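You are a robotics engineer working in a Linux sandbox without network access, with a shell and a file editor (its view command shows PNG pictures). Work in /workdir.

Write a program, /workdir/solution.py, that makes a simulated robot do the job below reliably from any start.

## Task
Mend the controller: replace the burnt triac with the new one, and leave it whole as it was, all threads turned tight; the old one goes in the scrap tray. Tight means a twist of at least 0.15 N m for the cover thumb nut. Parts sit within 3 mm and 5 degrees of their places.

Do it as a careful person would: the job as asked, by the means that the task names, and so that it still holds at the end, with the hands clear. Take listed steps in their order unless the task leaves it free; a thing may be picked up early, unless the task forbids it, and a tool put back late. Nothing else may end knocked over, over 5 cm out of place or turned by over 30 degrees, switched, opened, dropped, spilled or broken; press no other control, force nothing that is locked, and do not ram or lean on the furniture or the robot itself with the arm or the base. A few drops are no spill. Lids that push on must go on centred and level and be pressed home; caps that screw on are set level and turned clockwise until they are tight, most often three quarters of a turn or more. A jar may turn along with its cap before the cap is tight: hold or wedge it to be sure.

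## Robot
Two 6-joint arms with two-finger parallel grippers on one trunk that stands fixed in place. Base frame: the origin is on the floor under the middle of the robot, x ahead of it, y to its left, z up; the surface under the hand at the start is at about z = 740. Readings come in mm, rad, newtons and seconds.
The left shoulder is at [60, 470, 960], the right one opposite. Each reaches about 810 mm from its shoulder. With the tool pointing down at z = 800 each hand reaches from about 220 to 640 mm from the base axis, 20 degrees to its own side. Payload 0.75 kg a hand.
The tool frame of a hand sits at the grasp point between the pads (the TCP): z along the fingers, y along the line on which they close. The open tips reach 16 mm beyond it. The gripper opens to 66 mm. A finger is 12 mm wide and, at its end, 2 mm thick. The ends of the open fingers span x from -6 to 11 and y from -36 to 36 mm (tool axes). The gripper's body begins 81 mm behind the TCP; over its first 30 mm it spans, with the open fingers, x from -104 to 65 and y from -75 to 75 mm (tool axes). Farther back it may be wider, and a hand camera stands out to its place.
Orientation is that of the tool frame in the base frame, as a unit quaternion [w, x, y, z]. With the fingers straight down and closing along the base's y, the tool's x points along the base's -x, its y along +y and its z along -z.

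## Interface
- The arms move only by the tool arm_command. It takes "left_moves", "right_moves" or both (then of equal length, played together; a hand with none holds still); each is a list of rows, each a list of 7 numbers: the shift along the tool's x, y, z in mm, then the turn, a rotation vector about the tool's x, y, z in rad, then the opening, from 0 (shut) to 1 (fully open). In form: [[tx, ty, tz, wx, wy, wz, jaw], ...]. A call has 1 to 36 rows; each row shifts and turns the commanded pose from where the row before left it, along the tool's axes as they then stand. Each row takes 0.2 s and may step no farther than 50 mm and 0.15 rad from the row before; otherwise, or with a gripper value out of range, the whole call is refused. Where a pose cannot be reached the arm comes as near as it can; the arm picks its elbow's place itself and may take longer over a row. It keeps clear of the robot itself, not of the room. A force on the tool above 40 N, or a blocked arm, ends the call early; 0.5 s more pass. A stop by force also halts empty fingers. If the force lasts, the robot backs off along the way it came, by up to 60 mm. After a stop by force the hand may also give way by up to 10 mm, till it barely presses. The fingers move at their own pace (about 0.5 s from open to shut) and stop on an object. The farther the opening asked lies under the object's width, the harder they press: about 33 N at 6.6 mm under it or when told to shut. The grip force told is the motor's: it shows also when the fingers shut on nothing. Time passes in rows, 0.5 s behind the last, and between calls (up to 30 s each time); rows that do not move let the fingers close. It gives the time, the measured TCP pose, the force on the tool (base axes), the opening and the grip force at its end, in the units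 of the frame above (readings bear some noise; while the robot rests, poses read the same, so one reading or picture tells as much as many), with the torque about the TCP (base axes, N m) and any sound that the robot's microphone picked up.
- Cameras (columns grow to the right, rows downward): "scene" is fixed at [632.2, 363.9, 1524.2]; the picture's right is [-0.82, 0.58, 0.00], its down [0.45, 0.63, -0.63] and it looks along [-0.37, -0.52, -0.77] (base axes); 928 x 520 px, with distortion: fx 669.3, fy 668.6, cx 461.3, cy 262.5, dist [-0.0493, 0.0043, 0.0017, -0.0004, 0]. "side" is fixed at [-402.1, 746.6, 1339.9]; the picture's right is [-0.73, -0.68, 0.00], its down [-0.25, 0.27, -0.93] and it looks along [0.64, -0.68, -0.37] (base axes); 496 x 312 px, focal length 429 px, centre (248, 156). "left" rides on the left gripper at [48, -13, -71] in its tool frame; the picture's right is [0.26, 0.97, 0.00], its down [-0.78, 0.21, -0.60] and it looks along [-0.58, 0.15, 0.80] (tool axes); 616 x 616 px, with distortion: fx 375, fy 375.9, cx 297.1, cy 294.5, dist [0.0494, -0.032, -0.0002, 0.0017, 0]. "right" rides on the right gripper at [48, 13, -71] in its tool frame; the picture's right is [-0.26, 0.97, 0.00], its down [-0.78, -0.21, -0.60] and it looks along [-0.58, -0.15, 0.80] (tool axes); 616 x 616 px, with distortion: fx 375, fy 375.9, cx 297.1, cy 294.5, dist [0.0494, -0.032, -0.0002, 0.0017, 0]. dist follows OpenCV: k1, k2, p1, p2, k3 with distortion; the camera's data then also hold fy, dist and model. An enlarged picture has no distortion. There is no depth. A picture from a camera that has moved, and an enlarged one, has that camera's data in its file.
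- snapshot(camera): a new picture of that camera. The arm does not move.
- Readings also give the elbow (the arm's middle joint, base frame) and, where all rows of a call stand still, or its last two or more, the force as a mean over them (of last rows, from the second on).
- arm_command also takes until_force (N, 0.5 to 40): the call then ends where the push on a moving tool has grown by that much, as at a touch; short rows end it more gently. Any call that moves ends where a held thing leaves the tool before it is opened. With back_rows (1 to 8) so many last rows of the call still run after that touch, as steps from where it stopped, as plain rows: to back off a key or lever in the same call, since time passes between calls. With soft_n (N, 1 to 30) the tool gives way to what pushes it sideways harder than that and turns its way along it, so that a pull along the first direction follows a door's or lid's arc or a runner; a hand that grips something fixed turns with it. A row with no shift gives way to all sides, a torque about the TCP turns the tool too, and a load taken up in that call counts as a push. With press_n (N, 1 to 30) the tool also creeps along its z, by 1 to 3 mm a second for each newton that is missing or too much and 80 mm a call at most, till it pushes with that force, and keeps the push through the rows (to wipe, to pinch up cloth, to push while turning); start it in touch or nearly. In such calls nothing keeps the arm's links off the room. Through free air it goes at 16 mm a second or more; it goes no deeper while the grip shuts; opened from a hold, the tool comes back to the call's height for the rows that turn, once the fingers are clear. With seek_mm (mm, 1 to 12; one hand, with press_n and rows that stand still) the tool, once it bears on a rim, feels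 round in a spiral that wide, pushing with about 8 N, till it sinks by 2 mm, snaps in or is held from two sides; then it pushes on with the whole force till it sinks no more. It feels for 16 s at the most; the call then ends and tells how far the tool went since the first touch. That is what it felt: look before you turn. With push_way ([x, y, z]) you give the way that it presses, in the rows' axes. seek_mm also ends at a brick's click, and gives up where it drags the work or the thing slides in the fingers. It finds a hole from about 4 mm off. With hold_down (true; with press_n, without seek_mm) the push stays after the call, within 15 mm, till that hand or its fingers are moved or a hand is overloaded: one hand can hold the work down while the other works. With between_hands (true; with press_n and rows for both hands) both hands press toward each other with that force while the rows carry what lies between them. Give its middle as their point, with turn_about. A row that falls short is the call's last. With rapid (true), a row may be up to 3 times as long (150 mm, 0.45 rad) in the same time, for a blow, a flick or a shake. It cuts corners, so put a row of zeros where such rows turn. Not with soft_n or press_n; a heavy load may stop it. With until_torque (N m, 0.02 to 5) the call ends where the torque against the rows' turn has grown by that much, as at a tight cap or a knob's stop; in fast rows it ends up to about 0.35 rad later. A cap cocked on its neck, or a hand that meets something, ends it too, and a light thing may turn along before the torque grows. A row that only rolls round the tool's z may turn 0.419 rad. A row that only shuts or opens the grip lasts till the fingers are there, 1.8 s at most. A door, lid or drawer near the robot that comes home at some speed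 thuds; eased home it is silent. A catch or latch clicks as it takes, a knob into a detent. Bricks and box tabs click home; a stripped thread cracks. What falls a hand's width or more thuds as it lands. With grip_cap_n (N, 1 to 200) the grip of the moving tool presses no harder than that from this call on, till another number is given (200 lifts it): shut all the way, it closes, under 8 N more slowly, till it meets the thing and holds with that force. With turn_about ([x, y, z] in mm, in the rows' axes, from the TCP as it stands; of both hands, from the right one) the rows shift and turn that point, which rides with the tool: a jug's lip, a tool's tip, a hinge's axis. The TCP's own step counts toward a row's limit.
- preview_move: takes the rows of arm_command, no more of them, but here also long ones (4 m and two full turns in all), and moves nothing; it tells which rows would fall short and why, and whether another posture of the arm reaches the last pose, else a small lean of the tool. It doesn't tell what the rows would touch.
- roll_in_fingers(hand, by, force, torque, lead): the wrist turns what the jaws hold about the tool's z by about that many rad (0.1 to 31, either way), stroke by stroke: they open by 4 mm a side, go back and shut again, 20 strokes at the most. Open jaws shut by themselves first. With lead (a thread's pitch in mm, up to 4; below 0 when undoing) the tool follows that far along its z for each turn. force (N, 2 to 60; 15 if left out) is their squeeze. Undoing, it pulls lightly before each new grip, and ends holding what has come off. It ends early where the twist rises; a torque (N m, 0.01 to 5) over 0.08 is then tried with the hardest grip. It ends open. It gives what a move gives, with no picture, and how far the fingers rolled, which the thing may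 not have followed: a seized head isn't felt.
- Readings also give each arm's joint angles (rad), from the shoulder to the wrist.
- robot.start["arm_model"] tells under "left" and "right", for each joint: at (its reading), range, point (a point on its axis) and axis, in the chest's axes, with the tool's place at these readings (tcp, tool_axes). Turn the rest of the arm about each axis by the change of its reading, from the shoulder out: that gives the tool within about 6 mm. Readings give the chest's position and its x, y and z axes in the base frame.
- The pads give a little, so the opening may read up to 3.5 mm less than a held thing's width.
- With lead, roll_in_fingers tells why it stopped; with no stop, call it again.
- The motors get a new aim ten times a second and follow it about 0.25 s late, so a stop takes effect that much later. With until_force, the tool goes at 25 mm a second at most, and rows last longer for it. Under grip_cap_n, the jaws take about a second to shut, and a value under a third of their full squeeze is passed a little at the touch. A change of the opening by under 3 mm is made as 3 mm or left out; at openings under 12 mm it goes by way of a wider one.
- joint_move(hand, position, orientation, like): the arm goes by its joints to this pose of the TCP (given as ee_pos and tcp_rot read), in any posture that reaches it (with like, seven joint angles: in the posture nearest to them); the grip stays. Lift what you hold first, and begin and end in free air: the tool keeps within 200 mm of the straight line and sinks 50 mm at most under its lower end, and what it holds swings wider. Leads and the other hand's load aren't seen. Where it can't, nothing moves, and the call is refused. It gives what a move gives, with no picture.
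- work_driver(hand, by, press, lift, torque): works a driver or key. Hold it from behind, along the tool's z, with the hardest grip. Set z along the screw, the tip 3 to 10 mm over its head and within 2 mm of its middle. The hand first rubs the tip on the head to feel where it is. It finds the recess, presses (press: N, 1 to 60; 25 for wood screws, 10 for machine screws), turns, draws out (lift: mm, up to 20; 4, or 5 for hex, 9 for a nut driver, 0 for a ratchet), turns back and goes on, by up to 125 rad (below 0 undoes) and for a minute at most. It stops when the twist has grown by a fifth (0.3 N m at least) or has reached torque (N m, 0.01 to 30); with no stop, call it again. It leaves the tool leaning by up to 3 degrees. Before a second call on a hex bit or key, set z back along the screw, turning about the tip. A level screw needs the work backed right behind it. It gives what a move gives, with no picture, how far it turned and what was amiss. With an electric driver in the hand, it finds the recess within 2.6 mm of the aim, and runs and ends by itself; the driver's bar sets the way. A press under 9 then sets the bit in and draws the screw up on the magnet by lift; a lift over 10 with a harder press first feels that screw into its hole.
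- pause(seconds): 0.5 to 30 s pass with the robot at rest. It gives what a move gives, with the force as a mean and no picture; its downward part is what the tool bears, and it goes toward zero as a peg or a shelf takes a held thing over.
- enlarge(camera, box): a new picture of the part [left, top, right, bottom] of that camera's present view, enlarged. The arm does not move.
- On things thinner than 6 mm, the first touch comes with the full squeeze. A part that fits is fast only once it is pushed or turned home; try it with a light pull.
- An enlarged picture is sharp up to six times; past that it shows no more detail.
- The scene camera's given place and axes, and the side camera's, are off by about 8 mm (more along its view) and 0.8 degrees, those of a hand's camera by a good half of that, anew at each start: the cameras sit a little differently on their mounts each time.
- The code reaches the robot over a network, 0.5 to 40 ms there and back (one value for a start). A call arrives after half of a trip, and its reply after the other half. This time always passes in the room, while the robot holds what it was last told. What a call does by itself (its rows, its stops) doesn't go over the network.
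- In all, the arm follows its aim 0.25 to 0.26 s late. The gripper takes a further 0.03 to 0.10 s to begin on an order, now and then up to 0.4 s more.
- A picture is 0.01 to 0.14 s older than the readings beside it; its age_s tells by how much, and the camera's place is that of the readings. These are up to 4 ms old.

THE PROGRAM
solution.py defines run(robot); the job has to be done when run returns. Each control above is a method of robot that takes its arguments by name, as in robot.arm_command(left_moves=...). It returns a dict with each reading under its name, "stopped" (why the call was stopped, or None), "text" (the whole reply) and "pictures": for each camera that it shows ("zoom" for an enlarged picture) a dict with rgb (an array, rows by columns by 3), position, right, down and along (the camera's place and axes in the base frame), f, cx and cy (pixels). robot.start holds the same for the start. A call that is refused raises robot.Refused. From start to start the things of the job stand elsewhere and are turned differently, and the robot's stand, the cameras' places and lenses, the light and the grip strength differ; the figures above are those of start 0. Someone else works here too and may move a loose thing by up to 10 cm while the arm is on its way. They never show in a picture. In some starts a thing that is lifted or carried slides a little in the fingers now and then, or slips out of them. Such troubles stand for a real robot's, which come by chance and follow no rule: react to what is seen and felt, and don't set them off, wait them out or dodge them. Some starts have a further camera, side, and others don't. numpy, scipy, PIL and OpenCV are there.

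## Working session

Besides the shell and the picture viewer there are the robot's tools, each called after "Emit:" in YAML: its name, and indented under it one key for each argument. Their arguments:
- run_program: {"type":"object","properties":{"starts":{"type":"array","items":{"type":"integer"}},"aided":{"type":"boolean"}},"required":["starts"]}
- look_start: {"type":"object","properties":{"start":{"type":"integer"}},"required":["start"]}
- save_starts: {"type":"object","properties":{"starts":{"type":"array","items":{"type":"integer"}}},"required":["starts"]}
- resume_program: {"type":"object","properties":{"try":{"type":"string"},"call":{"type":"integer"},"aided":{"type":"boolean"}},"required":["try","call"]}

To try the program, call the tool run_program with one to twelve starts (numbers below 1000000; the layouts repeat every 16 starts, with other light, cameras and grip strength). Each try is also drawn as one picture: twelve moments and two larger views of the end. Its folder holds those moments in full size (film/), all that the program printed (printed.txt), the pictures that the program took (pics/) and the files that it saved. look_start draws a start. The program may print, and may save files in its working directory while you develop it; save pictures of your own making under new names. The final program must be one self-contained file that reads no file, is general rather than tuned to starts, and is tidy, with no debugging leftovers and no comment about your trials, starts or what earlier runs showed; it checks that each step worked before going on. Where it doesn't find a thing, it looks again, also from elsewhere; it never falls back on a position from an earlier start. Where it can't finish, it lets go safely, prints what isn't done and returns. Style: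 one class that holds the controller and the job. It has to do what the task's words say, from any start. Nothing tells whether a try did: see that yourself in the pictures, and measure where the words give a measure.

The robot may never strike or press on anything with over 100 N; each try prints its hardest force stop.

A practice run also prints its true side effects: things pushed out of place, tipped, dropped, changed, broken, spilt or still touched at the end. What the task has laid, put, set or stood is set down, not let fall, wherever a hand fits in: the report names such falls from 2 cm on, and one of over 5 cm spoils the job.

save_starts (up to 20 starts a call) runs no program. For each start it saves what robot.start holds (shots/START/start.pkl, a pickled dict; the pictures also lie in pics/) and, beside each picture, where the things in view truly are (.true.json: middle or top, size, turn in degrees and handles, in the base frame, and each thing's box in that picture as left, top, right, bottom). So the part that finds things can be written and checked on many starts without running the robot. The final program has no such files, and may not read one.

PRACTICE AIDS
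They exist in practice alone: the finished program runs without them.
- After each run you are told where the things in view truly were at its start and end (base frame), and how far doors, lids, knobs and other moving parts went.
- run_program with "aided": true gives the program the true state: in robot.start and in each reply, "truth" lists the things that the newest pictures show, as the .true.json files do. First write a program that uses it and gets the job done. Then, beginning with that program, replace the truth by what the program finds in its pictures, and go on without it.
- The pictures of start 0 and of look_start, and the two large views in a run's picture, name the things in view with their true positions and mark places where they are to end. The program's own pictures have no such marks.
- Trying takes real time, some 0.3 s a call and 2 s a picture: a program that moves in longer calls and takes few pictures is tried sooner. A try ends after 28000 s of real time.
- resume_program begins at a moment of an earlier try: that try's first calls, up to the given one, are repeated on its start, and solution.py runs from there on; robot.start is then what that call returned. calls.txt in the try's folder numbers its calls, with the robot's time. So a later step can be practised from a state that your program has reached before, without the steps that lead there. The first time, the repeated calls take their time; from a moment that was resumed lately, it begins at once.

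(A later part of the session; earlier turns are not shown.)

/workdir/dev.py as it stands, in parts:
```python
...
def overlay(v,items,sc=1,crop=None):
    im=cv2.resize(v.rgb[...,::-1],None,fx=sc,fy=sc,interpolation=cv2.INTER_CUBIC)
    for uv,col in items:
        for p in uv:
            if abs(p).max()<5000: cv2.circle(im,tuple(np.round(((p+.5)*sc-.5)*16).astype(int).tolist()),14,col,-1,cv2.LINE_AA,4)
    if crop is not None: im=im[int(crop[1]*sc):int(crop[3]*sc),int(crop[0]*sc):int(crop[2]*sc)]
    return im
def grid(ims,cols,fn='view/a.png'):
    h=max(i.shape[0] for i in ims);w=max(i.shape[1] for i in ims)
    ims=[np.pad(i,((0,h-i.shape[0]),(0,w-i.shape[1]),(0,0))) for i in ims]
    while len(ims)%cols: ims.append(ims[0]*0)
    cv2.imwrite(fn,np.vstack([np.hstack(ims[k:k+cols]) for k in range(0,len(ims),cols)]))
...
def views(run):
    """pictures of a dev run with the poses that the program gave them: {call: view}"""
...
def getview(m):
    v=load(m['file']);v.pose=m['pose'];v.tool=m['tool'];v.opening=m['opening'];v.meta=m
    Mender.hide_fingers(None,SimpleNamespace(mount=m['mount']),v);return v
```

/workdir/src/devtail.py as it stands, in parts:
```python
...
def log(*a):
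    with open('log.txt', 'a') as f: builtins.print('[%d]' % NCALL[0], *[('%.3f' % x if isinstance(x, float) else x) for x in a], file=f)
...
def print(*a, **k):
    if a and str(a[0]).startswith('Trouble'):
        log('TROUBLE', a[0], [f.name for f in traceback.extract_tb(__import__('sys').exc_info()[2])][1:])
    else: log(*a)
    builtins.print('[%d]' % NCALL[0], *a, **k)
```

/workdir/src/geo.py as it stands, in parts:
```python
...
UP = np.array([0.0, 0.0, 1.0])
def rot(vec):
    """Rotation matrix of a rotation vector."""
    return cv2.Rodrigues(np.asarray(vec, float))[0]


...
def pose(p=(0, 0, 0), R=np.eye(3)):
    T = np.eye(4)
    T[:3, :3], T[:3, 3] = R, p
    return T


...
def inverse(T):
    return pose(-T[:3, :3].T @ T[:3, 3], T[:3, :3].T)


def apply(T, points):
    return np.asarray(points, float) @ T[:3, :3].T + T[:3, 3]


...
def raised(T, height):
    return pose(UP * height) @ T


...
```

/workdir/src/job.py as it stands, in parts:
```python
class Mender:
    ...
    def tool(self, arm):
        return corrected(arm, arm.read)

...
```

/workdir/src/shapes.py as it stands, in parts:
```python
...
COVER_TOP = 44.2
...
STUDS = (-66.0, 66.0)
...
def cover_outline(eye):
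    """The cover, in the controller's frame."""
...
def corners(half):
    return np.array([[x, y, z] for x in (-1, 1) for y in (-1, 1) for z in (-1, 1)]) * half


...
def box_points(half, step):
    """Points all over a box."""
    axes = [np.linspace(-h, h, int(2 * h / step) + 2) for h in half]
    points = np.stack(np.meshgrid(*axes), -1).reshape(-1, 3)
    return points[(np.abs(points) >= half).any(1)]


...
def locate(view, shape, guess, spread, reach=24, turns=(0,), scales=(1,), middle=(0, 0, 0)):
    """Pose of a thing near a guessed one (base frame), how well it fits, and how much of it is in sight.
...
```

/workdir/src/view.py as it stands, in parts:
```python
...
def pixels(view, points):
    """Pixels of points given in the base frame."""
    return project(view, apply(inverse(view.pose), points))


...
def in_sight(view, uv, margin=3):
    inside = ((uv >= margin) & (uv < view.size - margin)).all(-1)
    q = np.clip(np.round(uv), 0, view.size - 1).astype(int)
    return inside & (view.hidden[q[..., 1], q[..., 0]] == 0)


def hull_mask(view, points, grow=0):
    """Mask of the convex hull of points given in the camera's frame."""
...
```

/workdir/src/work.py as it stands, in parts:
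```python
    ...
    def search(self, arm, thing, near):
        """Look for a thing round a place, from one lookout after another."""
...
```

View /workdir/view/a.png

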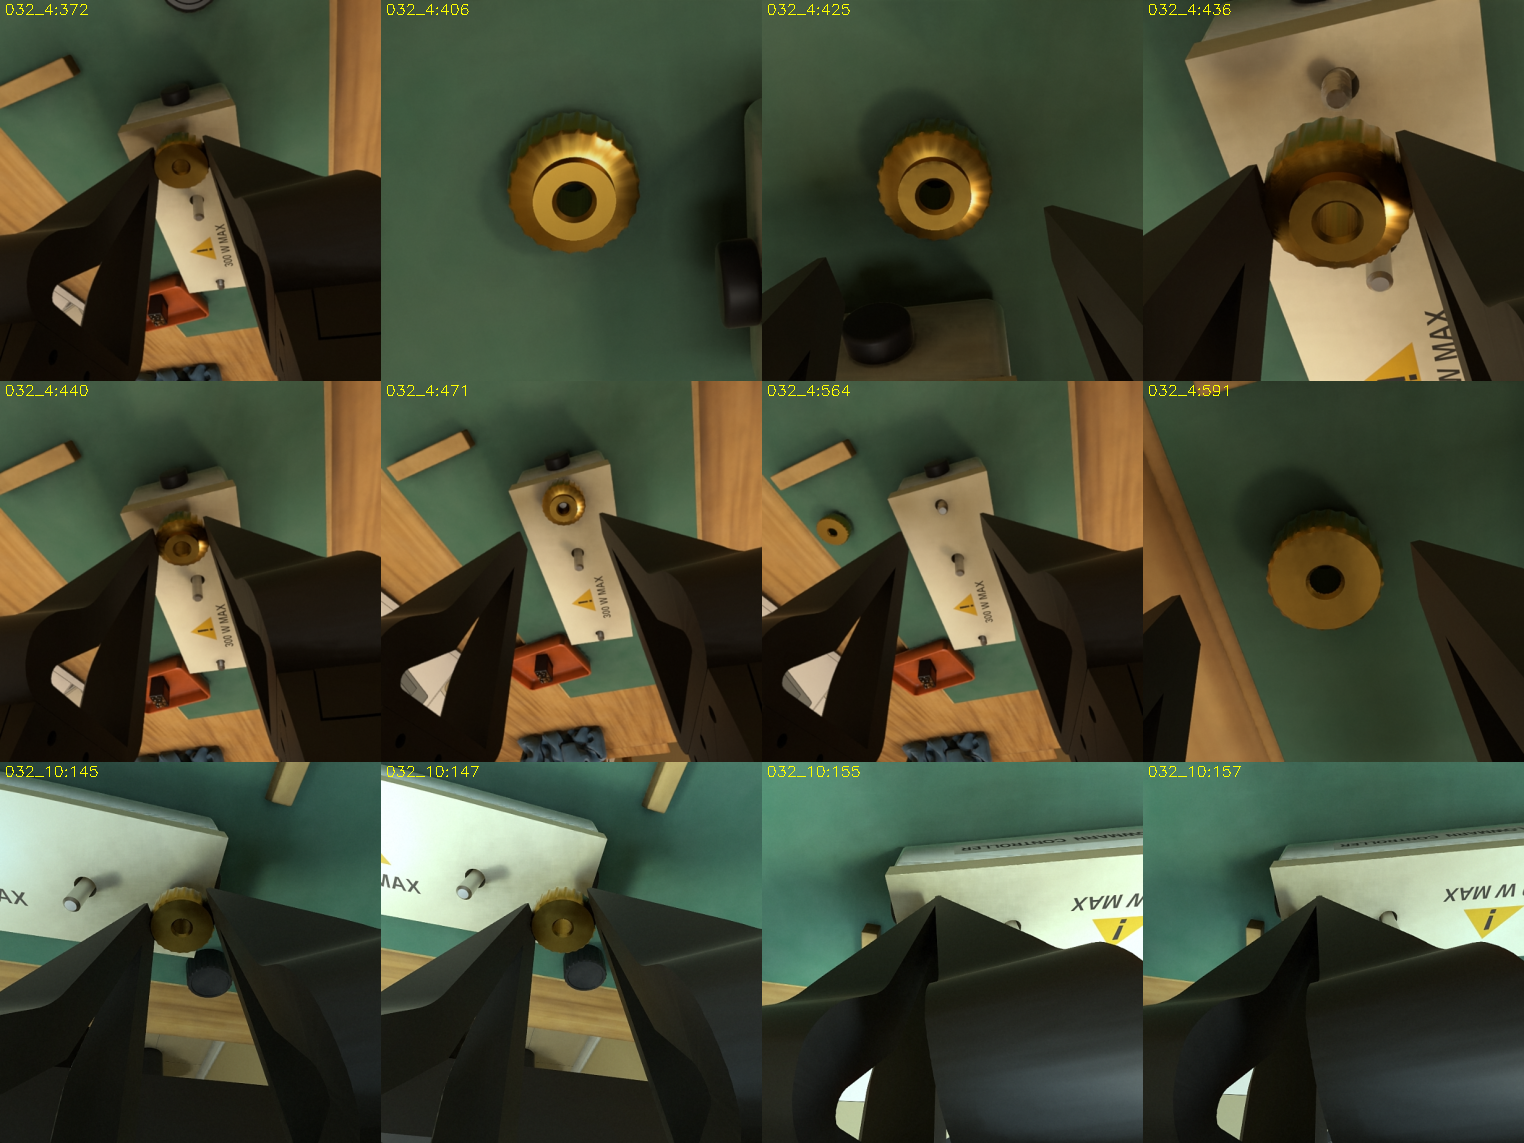

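```bash
cd /workdir; cut -c1-170 runs/032_start2/log.txt | grep -v TRUTH | sed -n '/===== 10/,/===== 11/p' | tail -22; echo; cut -c1-170 runs/032_start11/log.txt | grep -v TRUTH | sed -n '/===== 10/,/===== 11/p' | tail -18; sed -n '436,440p' runs/032_start2/calls.txt;  sed -n '451,455p' runs/032_start11/calls.txt; grep -h tighten runs/032*/log.txt | grep -v TROUB| cut -c1-210
```

```text
[376] hold right nut 0.882 0.810 [-0.01  0.    0.02  0.   -0.03 -0.  ]
[377] controller 0.907 0.690 [-0.16 -0.61 -0.08 -0.1  -0.06 -0.04]
[380] lined up [ 0.64 -0.23 10.38 -0.13 -0.36 -0.17] [ 2.42  0.01 12.72]
[381] touch [ 0.25  0.18  6.55  0.28 -0.12 -0.09]
[382] stroke 3.557 33.443 [-0.07 -0.02  0.11] 22.600
[389] stroke 5.686 27.757 [-0.04 -0.01  0.07] 22.300
[397] stroke 5.690 22.067 [-0.11 -0.05  0.08] 22.300
[403] stroke 5.688 16.379 [-0.07 -0.08  0.01] 22.300
[409] stroke 5.686 10.693 [0.18 0.12 0.05] 22.100
[415] stroke 5.697 4.996 [0.08 0.03 0.1 ] 21.400
[422] !! stopped in row 36 (right hand): the torque grew by the amount asked; the co []
[422] stroke 5.688 0 [ 0.11 -0.01 -0.13] 21.400
[437] settled 3 [-0.21  2.92 -0.8   1.16 -7.63  3.59]
[439] TROUBLE Trouble: the right nut is not between the fingers. ['<lambda>', 'screw_on', 'tighten', 'regrip_nut']
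[446] controller 0.951 0.938 [ 6.99  3.76 -0.09 -0.08  0.02  5.53]
[456] !! stopped in row 2 (right hand): the torque grew by the amount asked; the com []
[456] stroke 0.018 0 [-0.03  0.02 -0.09] 22.300
[473] tighten 0.042 [0.   0.3  0.33]
[477] controller 0.860 0.420 [-0.41 -2.9   1.27  0.19 -0.05 -0.12]
[478] seat right nut 0.690 1.000 [-0.69  1.92  2.06]
[479] CHECKPOINT s11 t 633.300
[479] ===== 11 screw the left nut on

[409] controller 0.954 0.669 [ 0.14 -0.23  0.09 -0.03 -0.17 -0.01]
[412] lined up [ 0.17  0.37 11.96 -0.43  0.24 -0.08] [ 1.08  0.07 12.28]
[413] touch [-0.91 -0.77  6.2  -0.06 -0.11 -0.07]
[414] stroke 3.606 33.394 [-0.04  0.05  0.02] 22.300
[422] stroke 5.683 27.711 [-0.04 -0.19  0.05] 22.300
[427] stroke 5.690 22.021 [-0.07 -0.04  0.05] 22.300
[435] stroke 5.686 16.335 [-0.06 -0.03  0.07] 22.600
[440] stroke 5.692 10.643 [0.08 0.11 0.08] 22.300
[448] stroke 5.689 4.954 [0.1 0.  0.1] 21.700
[454] TROUBLE Trouble: the right nut is not between the fingers. ['<lambda>', 'screw_on', 'regrip_nut']
[461] controller 0.966 0.775 [-4.09 -3.83 -0.1  -0.01 -0.26 -3.04]
[468] !! stopped in row 32 (right hand): the torque grew by the amount asked; the co []
[468] stroke 5.334 0 [-0.03  0.07 -0.2 ] 22.900
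[487] tighten 0.046 [0.   0.17 0.3  0.25]
[491] controller 0.842 0.391 [-0.84 -4.08 -0.34 -0.07  0.   -0.68]
[492] seat right nut 0.619 1.000 [-0.99  2.2   3.17]
[493] CHECKPOINT s11 t 644.500
[493] ===== 11 screw the left nut on
436 593.9 s arm_command
437 594.8 s arm_command
438 595.8 s arm_command
439 596.7 s arm_command
440 597.6 s arm_command
451 587.2 s arm_command
452 588.1 s arm_command
453 589.0 s arm_command
454 590.0 s arm_command
455 590.9 s arm_command
[457] tighten 0.037 [0.   0.24 0.26 0.27 0.13 0.14 0.11 0.11 0.09 0.19 0.22 0.3  0.33]
[544] tighten 0.039 [0.   0.28 0.32]
[487] tighten 0.046 [0.   0.17 0.3  0.25]
[584] tighten 0.042 [0.   0.13 0.11 0.02 0.08 0.14 0.19 0.24 0.27 0.34]
[454] tighten 0.027 [0.   0.2  0.29 0.26]
[551] tighten 0.039 [0.   0.12 0.17 0.08 0.23 0.32]
[448] tighten 0.062 [0.   0.25 0.23 0.31 0.34]
[537] tighten 0.057 [0.   0.13 0.22 0.27 0.29]
[473] tighten 0.042 [0.   0.3  0.33]
[562] tighten 0.018 [0.   0.34 0.36]
[491] tighten 0.043 [0.   0.21 0.19 0.14 0.1  0.13 0.08 0.09 0.19 0.26 0.29]
[577] tighten 0.037 [0.   0.2  0.21 0.29 0.3 ]
[459] tighten 0.032 [0.   0.08 0.01 0.07 0.11 0.2  0.19 0.21 0.23 0.3  0.33]
[557] tighten 0.048 [0.   0.23 0.28 0.27]
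[447] tighten 0.026 [0.   0.19 0.22 0.29 0.32]
[542] tighten 0.035 [0.   0.1  0.17 0.25 0.25 0.32]
[466] tighten 0.062 [0.   0.19 0.16 0.13 0.1  0.09 0.05 0.05 0.08 0.17 0.19 0.26 0.28 0.36]
[560] tighten 0.040 [0.   0.18 0.28 0.29]
[444] tighten 0.018 [0.   0.26 0.24 0.28 0.23 0.23 0.24 0.24 0.21 0.14 0.11 0.12 0.22 0.29 0.31]
[534] tighten 0.038 [0.   0.03 0.11 0.19 0.26 0.3 ]
```

```bash
cd /workdir; for s in 0 2 3 4 5 7 8 9 10 11 12 13; do echo "== $s $(grep -h 'pulled\|pushed' runs/032_start$s/log.txt | awk '{printf "%s %s | ", $2,$3}') $(grep -h 'carried' runs/032_start$s/log.txt | cut -d' ' -f3- | cut -c1-22 | tr '\n' ' ') $(grep -h 'seat knob\|seat new' runs/032_start$s/log.txt | cut -d' ' -f3- | tr '\n' ' ')"; done; for s in 3 9 11 12; do echo "== $s"; grep -B1 -A7 'TROUBLE.*\(knob\|slipped\)' runs/032_start$s/log.txt | grep -v 'TRUTH\|CHECK' | cut -c1-150; done
```

```text
== 0 pulled 12 | pulled 6 | pushed 24 | pushed 27 |  [ 0.59 -4.8  -0.06 -0. [-4.05 -2.98  1.23 -0.  new triac 0.675 1.000 [-0.45 -0.03 -0.16] knob 0.852 1.000 [ 0.34 -0.73 -0.18] 
== 2 pulled 6 | pulled 0 | pushed 20 | pushed 16 |  [-6.54 -0.69  0.3  -0. [-5.38 -1.81  0.63 -1.  new triac 0.614 1.000 [-0.04 -0.03  0.55] knob 0.887 1.000 [-0.51 -0.52  0.83] 
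== 3 pulled 12 | pulled 3 | pushed 24 | pushed 16 |  [-4.56 -2.16  0.01 -1. [-3.97 -3.55  2.   -1.  new triac 0.956 1.000 [-0.53  0.34 -0.98] knob 0.852 1.000 [ 0.17 -0.49  0.07] 
== 4 pulled 9 | pulled 9 | pushed 20 |  [-0.12 -5.8   0.46 -0.  new triac 0.991 1.000 [-0.24  0.19  0.74] 
== 5 pulled 9 | pulled 3 | pushed 24 | pushed 12 |  [-4.94  0.48 -0.06 -0. [-4.1  -3.55  0.55 -0.  new triac 0.675 1.000 [-0.98 -0.05  0.85] knob 0.887 1.000 [-0.54 -0.78  0.54] 
== 7 pulled 12 | pulled 3 | pushed 20 | pushed 16 |  [-5.83 -1.29  0.9  -0. [-1.59 -4.09  1.85 -0.  new triac 0.930 1.000 [-0.12 -0.03  0.65] knob 0.900 1.000 [-0.5  -0.7   0.59] 
== 8 pulled 3 | pulled 0 | pushed 27 | pushed 6 |  [-0.24 -4.08  0.49 -0. [-6.8  -1.92  0.96 -0.  new triac 0.921 1.000 [-0.51  0.02  0.24] knob 0.838 1.000 [-0.46 -0.16  0.81] 
== 9 pulled 6 | pulled 9 | pushed 24 | pushed 20 |  [-0.01 -5.15  0.83 -0. [-3.27 -4.01  1.65 -1.  new triac 0.947 1.000 [-0.46  0.1   0.56] knob 0.840 1.000 [-0.74 -0.44  0.43] 
== 10 pulled 6 |  [-4.01 -2.24  0.35 -0.  
== 11 pulled 6 | pulled 3 | pushed 24 | pushed 20 |  [-3.65 -2.19  0.4  -0. [-6.86  0.7   0.49 -0.  new triac 0.561 1.000 [0.03 0.06 0.73] knob 0.815 1.000 [ 0.27 -0.83 -0.37] 
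== 12 pulled 9 | pulled 9 | pushed 24 | pushed 20 |  [-5.75 -0.8   0.42 -0. [-1.56 -5.91  1.43 -1.  new triac 0.877 1.000 [-0.49 -0.09 -0.43] knob 0.840 1.000 [-0.47 -0.61  0.4 ] 
== 13 pulled 6 | pulled 6 | pushed 27 | pushed 16 |  [ 0.44 -6.34  0.21 -0. [-4.22 -2.71  1.16 -0.  new triac 0.561 1.000 [-0.3   0.5   0.35] knob 0.827 1.000 [-0.22 -1.02  0.12] 
== 3
[89] !! stopped in row 5 (right hand): the held thing left the tool; the commanded  []
[89] TROUBLE Trouble: the knob has slipped out of the fingers. ['take_knob_off', 'lay_aside', 'park', 'put_down', 'hover_with', 'travel', 'move', 'pla
[98]   spot knob [ 315.89 -192.19  763.65] 33.120 36.569 0.900 1.000
[99]   spot knob [ 364.19 -159.62  763.65] 22.890 44.042 0.087 1.000
[100]   spot knob [356.51 -63.99 763.65] 9.207 64.677 0.169 0.738
[101]   spot knob [ 695.   -229.2   763.65] 29.152 64.173 0.250 1.000
[102]   spot knob [ 366.12 -181.85  807.55] 8.701 20.320 0.175 1.000
[102] found knob [ 318.25 -193.86  762.2 ] [-0.  0.  0.]
--
[585] sight knob 0.050 1.000 [-4.63 10.3  -0.02  0.01  0.   -0.  ]
[585] TROUBLE Trouble: the knob is not where it was. ['put_knob_on', 'take', 'find_again']
[593]   spot knob [294.83 -96.12 763.65] 34.693 35.333 0.750 1.000
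[594]   spot knob [ 361.21 -160.    763.65] 35.861 66.655 0.225 1.000
[595]   spot knob [350.98 -59.21 763.65] 8.933 61.158 0.120 0.625
[596]   spot knob [ 697.83 -231.6   763.65] 28.186 67.326 0.263 1.000
[596] found knob [295.85 -98.65 762.87] [-0.  0.  0.]
[599] sight knob 0.787 1.000 [ 0.93  2.91 -2.09 -0.01  0.29  0.  ]
[603] gripped 32.200
== 9
[542] sight knob 0.123 1.000 [-0.18 -1.04  0.11 -0.02  0.04  0.  ]
[542] TROUBLE Trouble: the knob is not where it was. ['put_knob_on', 'take', 'find_again']
[550]   spot knob [ 320.05 -233.95  760.41] 33.755 37.102 0.825 1.000
[551]   spot knob [ 750.28 -249.89  760.41] 27.384 67.689 0.338 1.000
[551] found knob [ 320.49 -233.8   760.42] [-0.  0.  0.]
[554] sight knob 0.875 1.000 [-0.17  0.21 -0.22  0.01  0.13  0.  ]
[558] gripped 32.200
[561] hold knob 0.862 0.802 [-0.5  -0.06 -0.43 -0.11 -0.09 -0.  ]
[562] controller 0.901 0.723 [-0.61  0.14 -0.17 -0.16 -0.01  0.11]
== 11
[217] !! stopped in row 7 (right hand): the held thing left the tool; the commanded  []
[217] TROUBLE Trouble: the left nut has slipped out of the fingers. ['<lambda>', 'unscrew', 'lay_aside', 'park', 'put_down', 'hover_with', 'travel', '
[226]   spot left nut [364.04 -70.19 800.69] 24.063 37.170 0.845 1.000
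[226] found left nut [358.07 -72.52 802.42] [ 0.  0. -0.]
[228] sight left nut 0.869 1.000 [ 1.06  0.26 -0.56  0.02  0.07  0.  ]
[234] gripped 22.600
[237] hold left nut 0.913 0.821 [ 1.01  0.05 -0.1   0.03  0.25 -0.  ]
[240] put left nut [-0.13 -0.03  0.87 -0.01  0.12 -0.05]
--
[592] sight knob 0.212 1.000 [-7.92  7.14  0.33 -0.05  0.08  0.  ]
[592] TROUBLE Trouble: the knob is not where it was. ['put_knob_on', 'take', 'find_again']
[600]   spot knob [ 380.51 -207.32  759.98] 32.328 40.943 0.938 1.000
[601]   spot knob [345.02 -44.25 759.98] 8.697 42.606 0.224 0.613
[602]   spot knob [ 730.08 -185.45  759.98] 28.329 69.748 0.287 1.000
[602] found knob [ 379.25 -207.13  760.13] [-0. -0.  0.]
[605] sight knob 0.728 1.000 [ 0.75  0.35 -0.86  0.05  0.16  0.  ]
[611] settled 3 [-6.95  6.32 -2.24  6.06  4.94 24.76]
[613] gripped 31.300
== 12
[236] !! stopped in row 3 (right hand): the held thing left the tool; the commanded  []
[236] TROUBLE Trouble: the cover has slipped out of the fingers. ['take_cover_off', 'bear', 'play', 'lose_hold']
[245]   spot cover [390.24 -60.52 768.94] 16.300 22.928 1.000 0.785
[245] found cover [375.89 -84.   789.32] [-0.   -0.    1.03]
[248] controller 0.996 0.782 [-0.35  0.23 -0.22  0.02 -0.15  0.14]
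[252] gripped 57.000
[259] hold cover 1.000 0.710 [ 0.14 -0.05 -0.05  0.19 -0.25  0.16]
[261] put cover [ 1.5   1.72 -0.08  0.31 -0.21  0.12]
```

```bash
cd /workdir; python3 - <<'EOF'
import re,glob,numpy as np
for s in (0,2,3,4,5,7,8,9,10,11,12,13):
    L=open(f'runs/032_start{s}/log.txt').read().splitlines()
    prev=None
    for l in L:
        if re.match(r'\[\d+\] hold ',l):
            v=np.array(l[l.rindex('[')+1:-1].split(),float); fit=float(re.search(r' (\d\.\d\d\d) ',l).group(1))
            if abs(v[:3]).max()>3 or abs(v[3:]).max()>2.5 or fit<0.7: print(s,l[:110])
        if 'TRUTH' in l:
            T=eval(l[l.index('TRUTH')+6:]); k=[t for t in T if t[0].startswith('black')]
            if k and s in (3,9,11) and k[0][1:]!=prev: prev=k[0][1:]; print('   knob',s,l[:6],prev)
        if re.match(r'\[\d+\] (sight|controller) ',l):
            v=np.array(l[l.rindex('[')+1:-1].split(),float); fit=float(re.search(r' (\d\.\d\d\d) ',l).group(1))
            if (abs(v[:2]).max()>7.5 or fit<0.7) and s!=4: print(s,l[:110])
EOF
```

```text
0 [560] hold knob 0.794 0.787 [-1.59 -0.14 -3.32 -0.11 -0.12 -0.  ]
   knob 3 [40] T ([444, -123, 807], -90, 0)
   knob 3 [65] T ([389, -138, 807], -89, 0)
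3 [73] controller 0.696 0.710 [-0.09  7.95 -1.77  0.88  0.15 -0.73]
   knob 3 [104]  ([317, -202, 760], -57, 0)
   knob 3 [175]  ([296, -106, 760], 84, 0)
3 [289] hold burnt triac 0.795 0.640 [-4.24  0.59  0.79  0.19  8.39 -0.33]
3 [297] hold burnt triac 1.000 0.605 [-0.6  -0.52  0.19  0.12 -6.73  0.03]
3 [585] sight knob 0.050 1.000 [-4.63 10.3  -0.02  0.01  0.   -0.  ]
3 [606] hold knob 0.875 0.800 [-0.2  -0.08 -3.32 -0.19  0.57  0.01]
   knob 3 [623]  ([381, -134, 807], 84, 0)
   knob 3 [640]  ([440, -130, 807], 85, 0)
4 [276] hold burnt triac 0.986 0.605 [-0.59 -0.83  0.42  0.36  3.06 -0.64]
4 [436] hold right nut 0.493 0.845 [-1.84  0.1  -0.12  0.05 -0.71 -0.01]
4 [439] hold right nut 0.529 0.833 [ 1.44  0.27  1.44  0.14 -2.01 -0.05]
7 [224] controller 1.000 0.769 [-12.89   5.69   0.15   0.04  -0.26  -8.54]
8 [377] sight right nut 0.690 1.000 [-0.26 -0.22  0.96  0.03 -0.01 -0.  ]
   knob 9 [40] T ([444, -123, 807], -90, 0)
   knob 9 [66] T ([399, -129, 807], -91, 0)
   knob 9 [95] T ([329, -207, 760], -90, 0)
   knob 9 [237]  ([321, -236, 760], -90, 0)
   knob 9 [272]  ([321, -235, 760], -90, 0)
9 [301] hold new triac 0.885 0.684 [-0.49  0.31  0.29 -0.54  2.74 -0.3 ]
9 [542] sight knob 0.123 1.000 [-0.18 -1.04  0.11 -0.02  0.04  0.  ]
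   knob 9 [579]  ([390, -125, 807], -95, 0)
   knob 9 [597]  ([440, -128, 807], -89, 0)
10 [161] hold right nut 0.000 0.000 [0. 0. 0. 0. 0. 0.]
10 [166] hold right nut 0.000 0.000 [0. 0. 0. 0. 0. 0.]
10 [171] hold right nut 0.000 0.000 [0. 0. 0. 0. 0. 0.]
10 [176] hold right nut 0.000 0.000 [0. 0. 0. 0. 0. 0.]
10 [181] hold right nut 0.000 0.000 [0. 0. 0. 0. 0. 0.]
10 [186] hold right nut 0.000 0.000 [0. 0. 0. 0. 0. 0.]
   knob 11 [42] T ([444, -73, 807], -90, 0)
   knob 11 [67] T ([390, -120, 807], -90, 0)
   knob 11 [100]  ([317, -198, 760], -90, 0)
   knob 11 [493]  ([389, -215, 760], -8, 0)
   knob 11 [590]  ([389, -214, 760], -8, 0)
11 [592] sight knob 0.212 1.000 [-7.92  7.14  0.33 -0.05  0.08  0.  ]
11 [632] controller 0.614 0.739 [-1.24 -0.38  1.4  -0.51  0.45 -0.19]
   knob 11 [634]  ([380, -123, 807], -11, 0)
   knob 11 [655]  ([437, -73, 807], -6, 0)
```

```bash
cd /workdir; cat > a29.py <<'EOF'
from dev import *
import re
def bandpass(v):
    g=v.log.mean(2); return cv2.GaussianBlur(g,(0,0),1.5)-cv2.GaussianBlur(g,(0,0),5)
for s in (0,2,3,4,5,7,8,9,10,11,12,13):
    r=f'runs/032_start{s}'; V=views(r); out=[]
    for l in open(r+'/log.txt'):
        m=re.match(r'\[(\d+)\] =====',l)
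        if m: k=int(l.split()[2])-4
        m=re.match(r'\[(\d+)\] comes off',l)
        if not m: continue
        n=int(m.group(1)); before,after=getview(V[n-2]),getview(V[n]); box=V[n]['box']
        seat=pose([0,STUDS[k],COVER_TOP+6.5]); half=np.array([12,12,6.5])
        motion=after.tool@inverse(before.tool)
        points=apply(box@seat,box_points(np.array([36,22,0]),1)-6.5*UP)
        body=apply(inverse(before.pose)@raised(box@seat,6),corners(half+2))
        before.hidden=after.hidden=cv2.dilate(before.hidden+hull_mask(before,body),np.ones((9,9)))
        samples=[(v,pixels(v,p)) for v,p in ((before,points),(after,points),(after,apply(motion,points)))]
        seen=np.all([in_sight(v,uv) for v,uv in samples],axis=0)
        first,stayed,came=[bandpass(v)[tuple(np.round(uv[seen]).astype(int).T[::-1])] for v,uv in samples]
        out.append('%.2f/%.2f (%.1f; %.1f %.1f)'%(np.corrcoef(first,stayed)[0,1],np.corrcoef(first,came)[0,1],*(after.tool-before.tool)[[2,0,1],3]))
    print(s,out)
EOF
python3 a29.py
```

```text
0 ['0.75/-0.21 (9.4; -0.0 -0.6)', '0.81/0.31 (10.1; 1.7 0.8)']
2 ['0.80/0.40 (9.9; 0.4 0.5)', '0.88/0.34 (9.9; 2.0 0.8)']
3 ['0.64/0.78 (9.8; 1.6 2.1)', '0.72/0.53 (8.7; 0.8 1.6)', '0.89/0.32 (9.7; 1.0 1.7)']
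4 ['0.95/0.34 (10.3; 0.1 1.7)', '0.64/0.19 (10.9; -0.2 2.1)']
5 ['0.93/0.33 (10.8; 3.2 2.0)', '0.83/0.56 (9.5; 0.7 1.0)']
7 ['0.93/0.37 (8.9; -0.5 1.4)', '0.81/0.51 (9.9; -0.4 0.9)']
8 ['0.91/0.04 (9.6; 0.5 0.8)', '0.96/0.46 (8.4; 1.7 -0.1)']
9 ['0.94/0.28 (10.0; 0.7 1.9)', '0.88/0.69 (8.6; 0.3 0.6)']
10 ['0.44/0.38 (10.2; 1.9 0.3)', '0.56/-0.23 (7.6; -0.6 -0.4)']
11 ['0.91/-0.24 (10.5; -1.4 -0.5)', '0.94/0.42 (8.4; 0.3 -0.6)']
12 ['0.93/0.10 (9.9; 0.6 0.8)', '0.92/0.72 (9.9; 0.2 0.7)']
13 ['0.75/0.01 (9.5; 0.8 -0.1)', '0.66/0.43 (7.5; 0.2 -0.9)']
```

```bash
cd /workdir; cat > a29.py <<'EOF'
from dev import *
import re
for s in (0,2,3,4,5,7,8,9,10,11,12,13):
    r=f'runs/032_start{s}'; V=views(r); out=[]
    for l in open(r+'/log.txt'):
        m=re.match(r'\[(\d+)\] =====',l)
        if m: k=int(l.split()[2])-4
        m=re.match(r'\[(\d+)\] comes off',l)
        if not m: continue
        n=int(m.group(1)); before,after=getview(V[n-2]),getview(V[n]); box=V[n]['box']
        seat=pose([0,STUDS[k],COVER_TOP+6.5]); half=np.array([12,12,6.5])
        body=apply(inverse(before.pose)@raised(box@seat,6),corners(half+2))
        before.hidden=after.hidden=before.hidden+hull_mask(before,body)
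        b=locate(before,cover_outline,box,[5,5,1,.005,.005,.1],50,(0,-.06,.06,-.12,.12),middle=seat[:3,3])
        rise=(after.tool-before.tool)[2,3]
        far=np.array([0,-np.sign(STUDS[k])*78,0])
        tip=pose(far,rot([rise/144*np.sign(STUDS[k]),0,0]))@pose(-far)
        f=[locate(after,cover_outline,g,[3,3,.3,.003,.003,.03],30,middle=seat[:3,3]).fit for g in (b.pose,b.pose@tip)]
        before.pose=after.pose
        g=[locate(before,cover_outline,g,[3,3,.3,.003,.003,.03],30,middle=seat[:3,3]).fit for g in (b.pose,raised(b.pose,rise))]
        out.append('%.2f (%.1f): %.2f/%.2f  att %.2f/%.2f'%(b.fit,np.linalg.norm(apply(b.pose,seat[:3,3])-apply(box,seat[:3,3])),*f,*g))
    print(s,out)
EOF
python3 a29.py; python3 -c "
from dev import *
for s,a,b in ((3,100,180),(9,150,240),(11,385,495)): print(s,[n for n in sorted(views('runs/032_start%d'%s)) if a<n<b])"; grep -h 'put right\|put left\|CHECKP' runs/032_start9/log.txt | head -9 | cut -c1-80; grep TRUTH runs/032_start9/log.txt | sed -n '5,6p' | cut -c1-330;  grep TRUTH runs/032_start3/log.txt | sed -n '5p' | cut -c1-330; grep TRUTH runs/032_start11/log.txt | sed -n '10,11p' | cut -c1-330
```

```text
0 ['1.00 (1.9): 0.99/0.70  att 0.58/1.00', '0.70 (5.8): 0.71/0.41  att 0.73/0.64']
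2 ['0.90 (3.6): 0.92/0.60  att 0.56/0.99', '0.89 (6.8): 1.00/0.57  att 0.65/0.93']
3 ['0.97 (1.0): 0.92/0.62  att 0.56/0.96', '0.96 (2.1): 0.83/0.63  att 0.56/0.95', '0.75 (6.7): 0.81/0.55  att 0.73/0.74']
4 ['0.98 (0.4): 0.99/0.53  att 0.47/0.93', '0.68 (6.2): 0.67/0.76  att 0.69/0.68']
5 ['0.92 (3.5): 0.99/0.44  att 0.43/0.89', '0.70 (3.7): 0.73/0.81  att 0.69/0.70']
7 ['0.99 (1.0): 1.00/0.54  att 0.49/0.99', '0.30 (2.3): 0.83/0.69  att 0.80/0.59']
8 ['0.93 (1.3): 0.91/0.54  att 0.47/0.92', '0.73 (3.9): 0.70/0.74  att 0.72/0.73']
9 ['0.96 (0.8): 0.99/0.34  att 0.51/0.92', '0.69 (4.5): 0.72/0.65  att 0.66/0.67']
10 ['1.00 (0.7): 0.92/0.22  att 0.61/1.00', '0.21 (4.8): 0.17/0.21  att 0.15/0.22']
11 ['1.00 (1.1): 1.00/0.71  att 0.64/1.00', '0.79 (3.3): 0.71/0.75  att 0.75/0.78']
12 ['0.99 (1.7): 0.99/0.33  att 0.48/0.99', '0.64 (1.9): 0.90/0.73  att 0.82/0.65']
13 ['0.98 (1.6): 0.99/0.68  att 0.69/0.98', '0.44 (6.4): 0.43/0.38  att 0.85/0.53']
3 [101, 102, 106, 154, 156, 164, 166, 169, 177]
9 [155, 204, 206, 209, 217, 231, 239]
11 [394, 397, 405, 406, 408, 409, 461, 491, 492]
[40] CHECKPOINT s01 t 38.300
[50] CHECKPOINT s02 t 45.100
[66] CHECKPOINT s03 t 63.600
[95] CHECKPOINT s04 t 100.400
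[149] put right nut [ 0.62 -1.12  0.55 -0.11 -0.24  0.11]
[153] CHECKPOINT s05 t 194.500
[211] put left nut [-0.74 -0.72  0.34 -0.04  0.14 -0.42]
[215] CHECKPOINT s06 t 289.700
[237] CHECKPOINT s07 t 312.100
[153] TRUTH [('cream cover', [399, -103, 790], -91, 0), ('triac', [309, 38, 759], -66, 90), ('cover thumb nu', [400, -37, 801], -91, 0), ('cover thumb nu', [380, -257, 757], -83, 0), ('black controll', [329, -207, 760], -90, 0), ('controller hou', [399, -103, 781], -91, 0), ('green project ', [399, -97, 751], -90, 0), ('scrap tr
[215] TRUTH [('cream cover', [395, -101, 790], -93, 0), ('triac', [309, 38, 759], -66, 90), ('cover thumb nu', [319, -277, 757], -81, 0), ('cover thumb nu', [380, -257, 757], -83, 0), ('black controll', [329, -207, 760], -90, 0), ('controller hou', [394, -101, 781], -93, 0), ('green project ', [399, -97, 751], -90, 0), ('scrap t
[175] TRUTH [('cream cover', [389, -112, 790], -87, 0), ('triac', [303, 65, 759], 28, 90), ('cover thumb nu', [386, -46, 801], -87, 0), ('cover thumb nu', [379, -248, 757], -110, 0), ('black controll', [296, -106, 760], 84, 0), ('controller hou', [389, -112, 781], -87, 0), ('green project ', [399, -97, 751], -90, 0), ('scrap tra
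[395] TRUTH [('cream cover', [387, -94, 790], -90, 0), ('triac', [387, -64, 772], -91, 0), ('cover thumb nu', [329, -267, 757], -9, 0), ('cover thumb nu', [377, -226, 757], -77, 0), ('black controll', [317, -198, 760], -90, 0), ('burnt triac', [449, 157, 766], -91, 0), ('controller hou', [387, -94, 781], -90, 0), ('green project
[493] TRUTH [('cream cover', [382, -98, 790], -94, 0), ('triac', [384, -69, 772], -95, 0), ('cover thumb nu', [329, -267, 757], -9, 0), ('cover thumb nu', [377, -165, 801], -72, 0), ('black controll', [389, -215, 760], -8, 0), ('burnt triac', [449, 157, 766], -91, 0), ('controller hou', [382, -99, 781], -94, 0), ('green project 
```

```bash
cd /workdir; cat > a30.py <<'EOF'
from dev import *
import re
ims=[]
for s in (4,7,13):
    r=f'runs/032_start{s}'; V=views(r)
    n=[int(l[1:l.index(']')]) for l in open(r+'/log.txt') if 'comes off' in l][1]
    v=getview(V[n-2]); box=V[n]['box']; seat=pose([0,66,COVER_TOP+6.5])
    b=locate(v,cover_outline,box,[5,5,1,.005,.005,.1],50,(0,-.06,.06,-.12,.12),middle=seat[:3,3])
    rows=cover_outline(apply(inverse(b.pose),v.pose[:3,3])); uv=pixels(v,apply(b.pose,rows[:,:3]))
    cs=cv2.findContours((v.hidden>0).astype(np.uint8),cv2.RETR_LIST,cv2.CHAIN_APPROX_NONE)[0]
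    ims.append(cv2.resize(overlay(v,[(uv[in_sight(v,uv)],(0,0,255)),(np.vstack(cs)[::6,0].astype(float),(255,255,0))]),None,fx=.8,fy=.8))
V=views('runs/032_start9')
for n in (217,231,239): ims.append(cv2.resize(getview(V[n]).rgb[...,::-1],(492,492)))
grid(ims,3)
EOF
python3 a30.py
```

```text
(no output)
```

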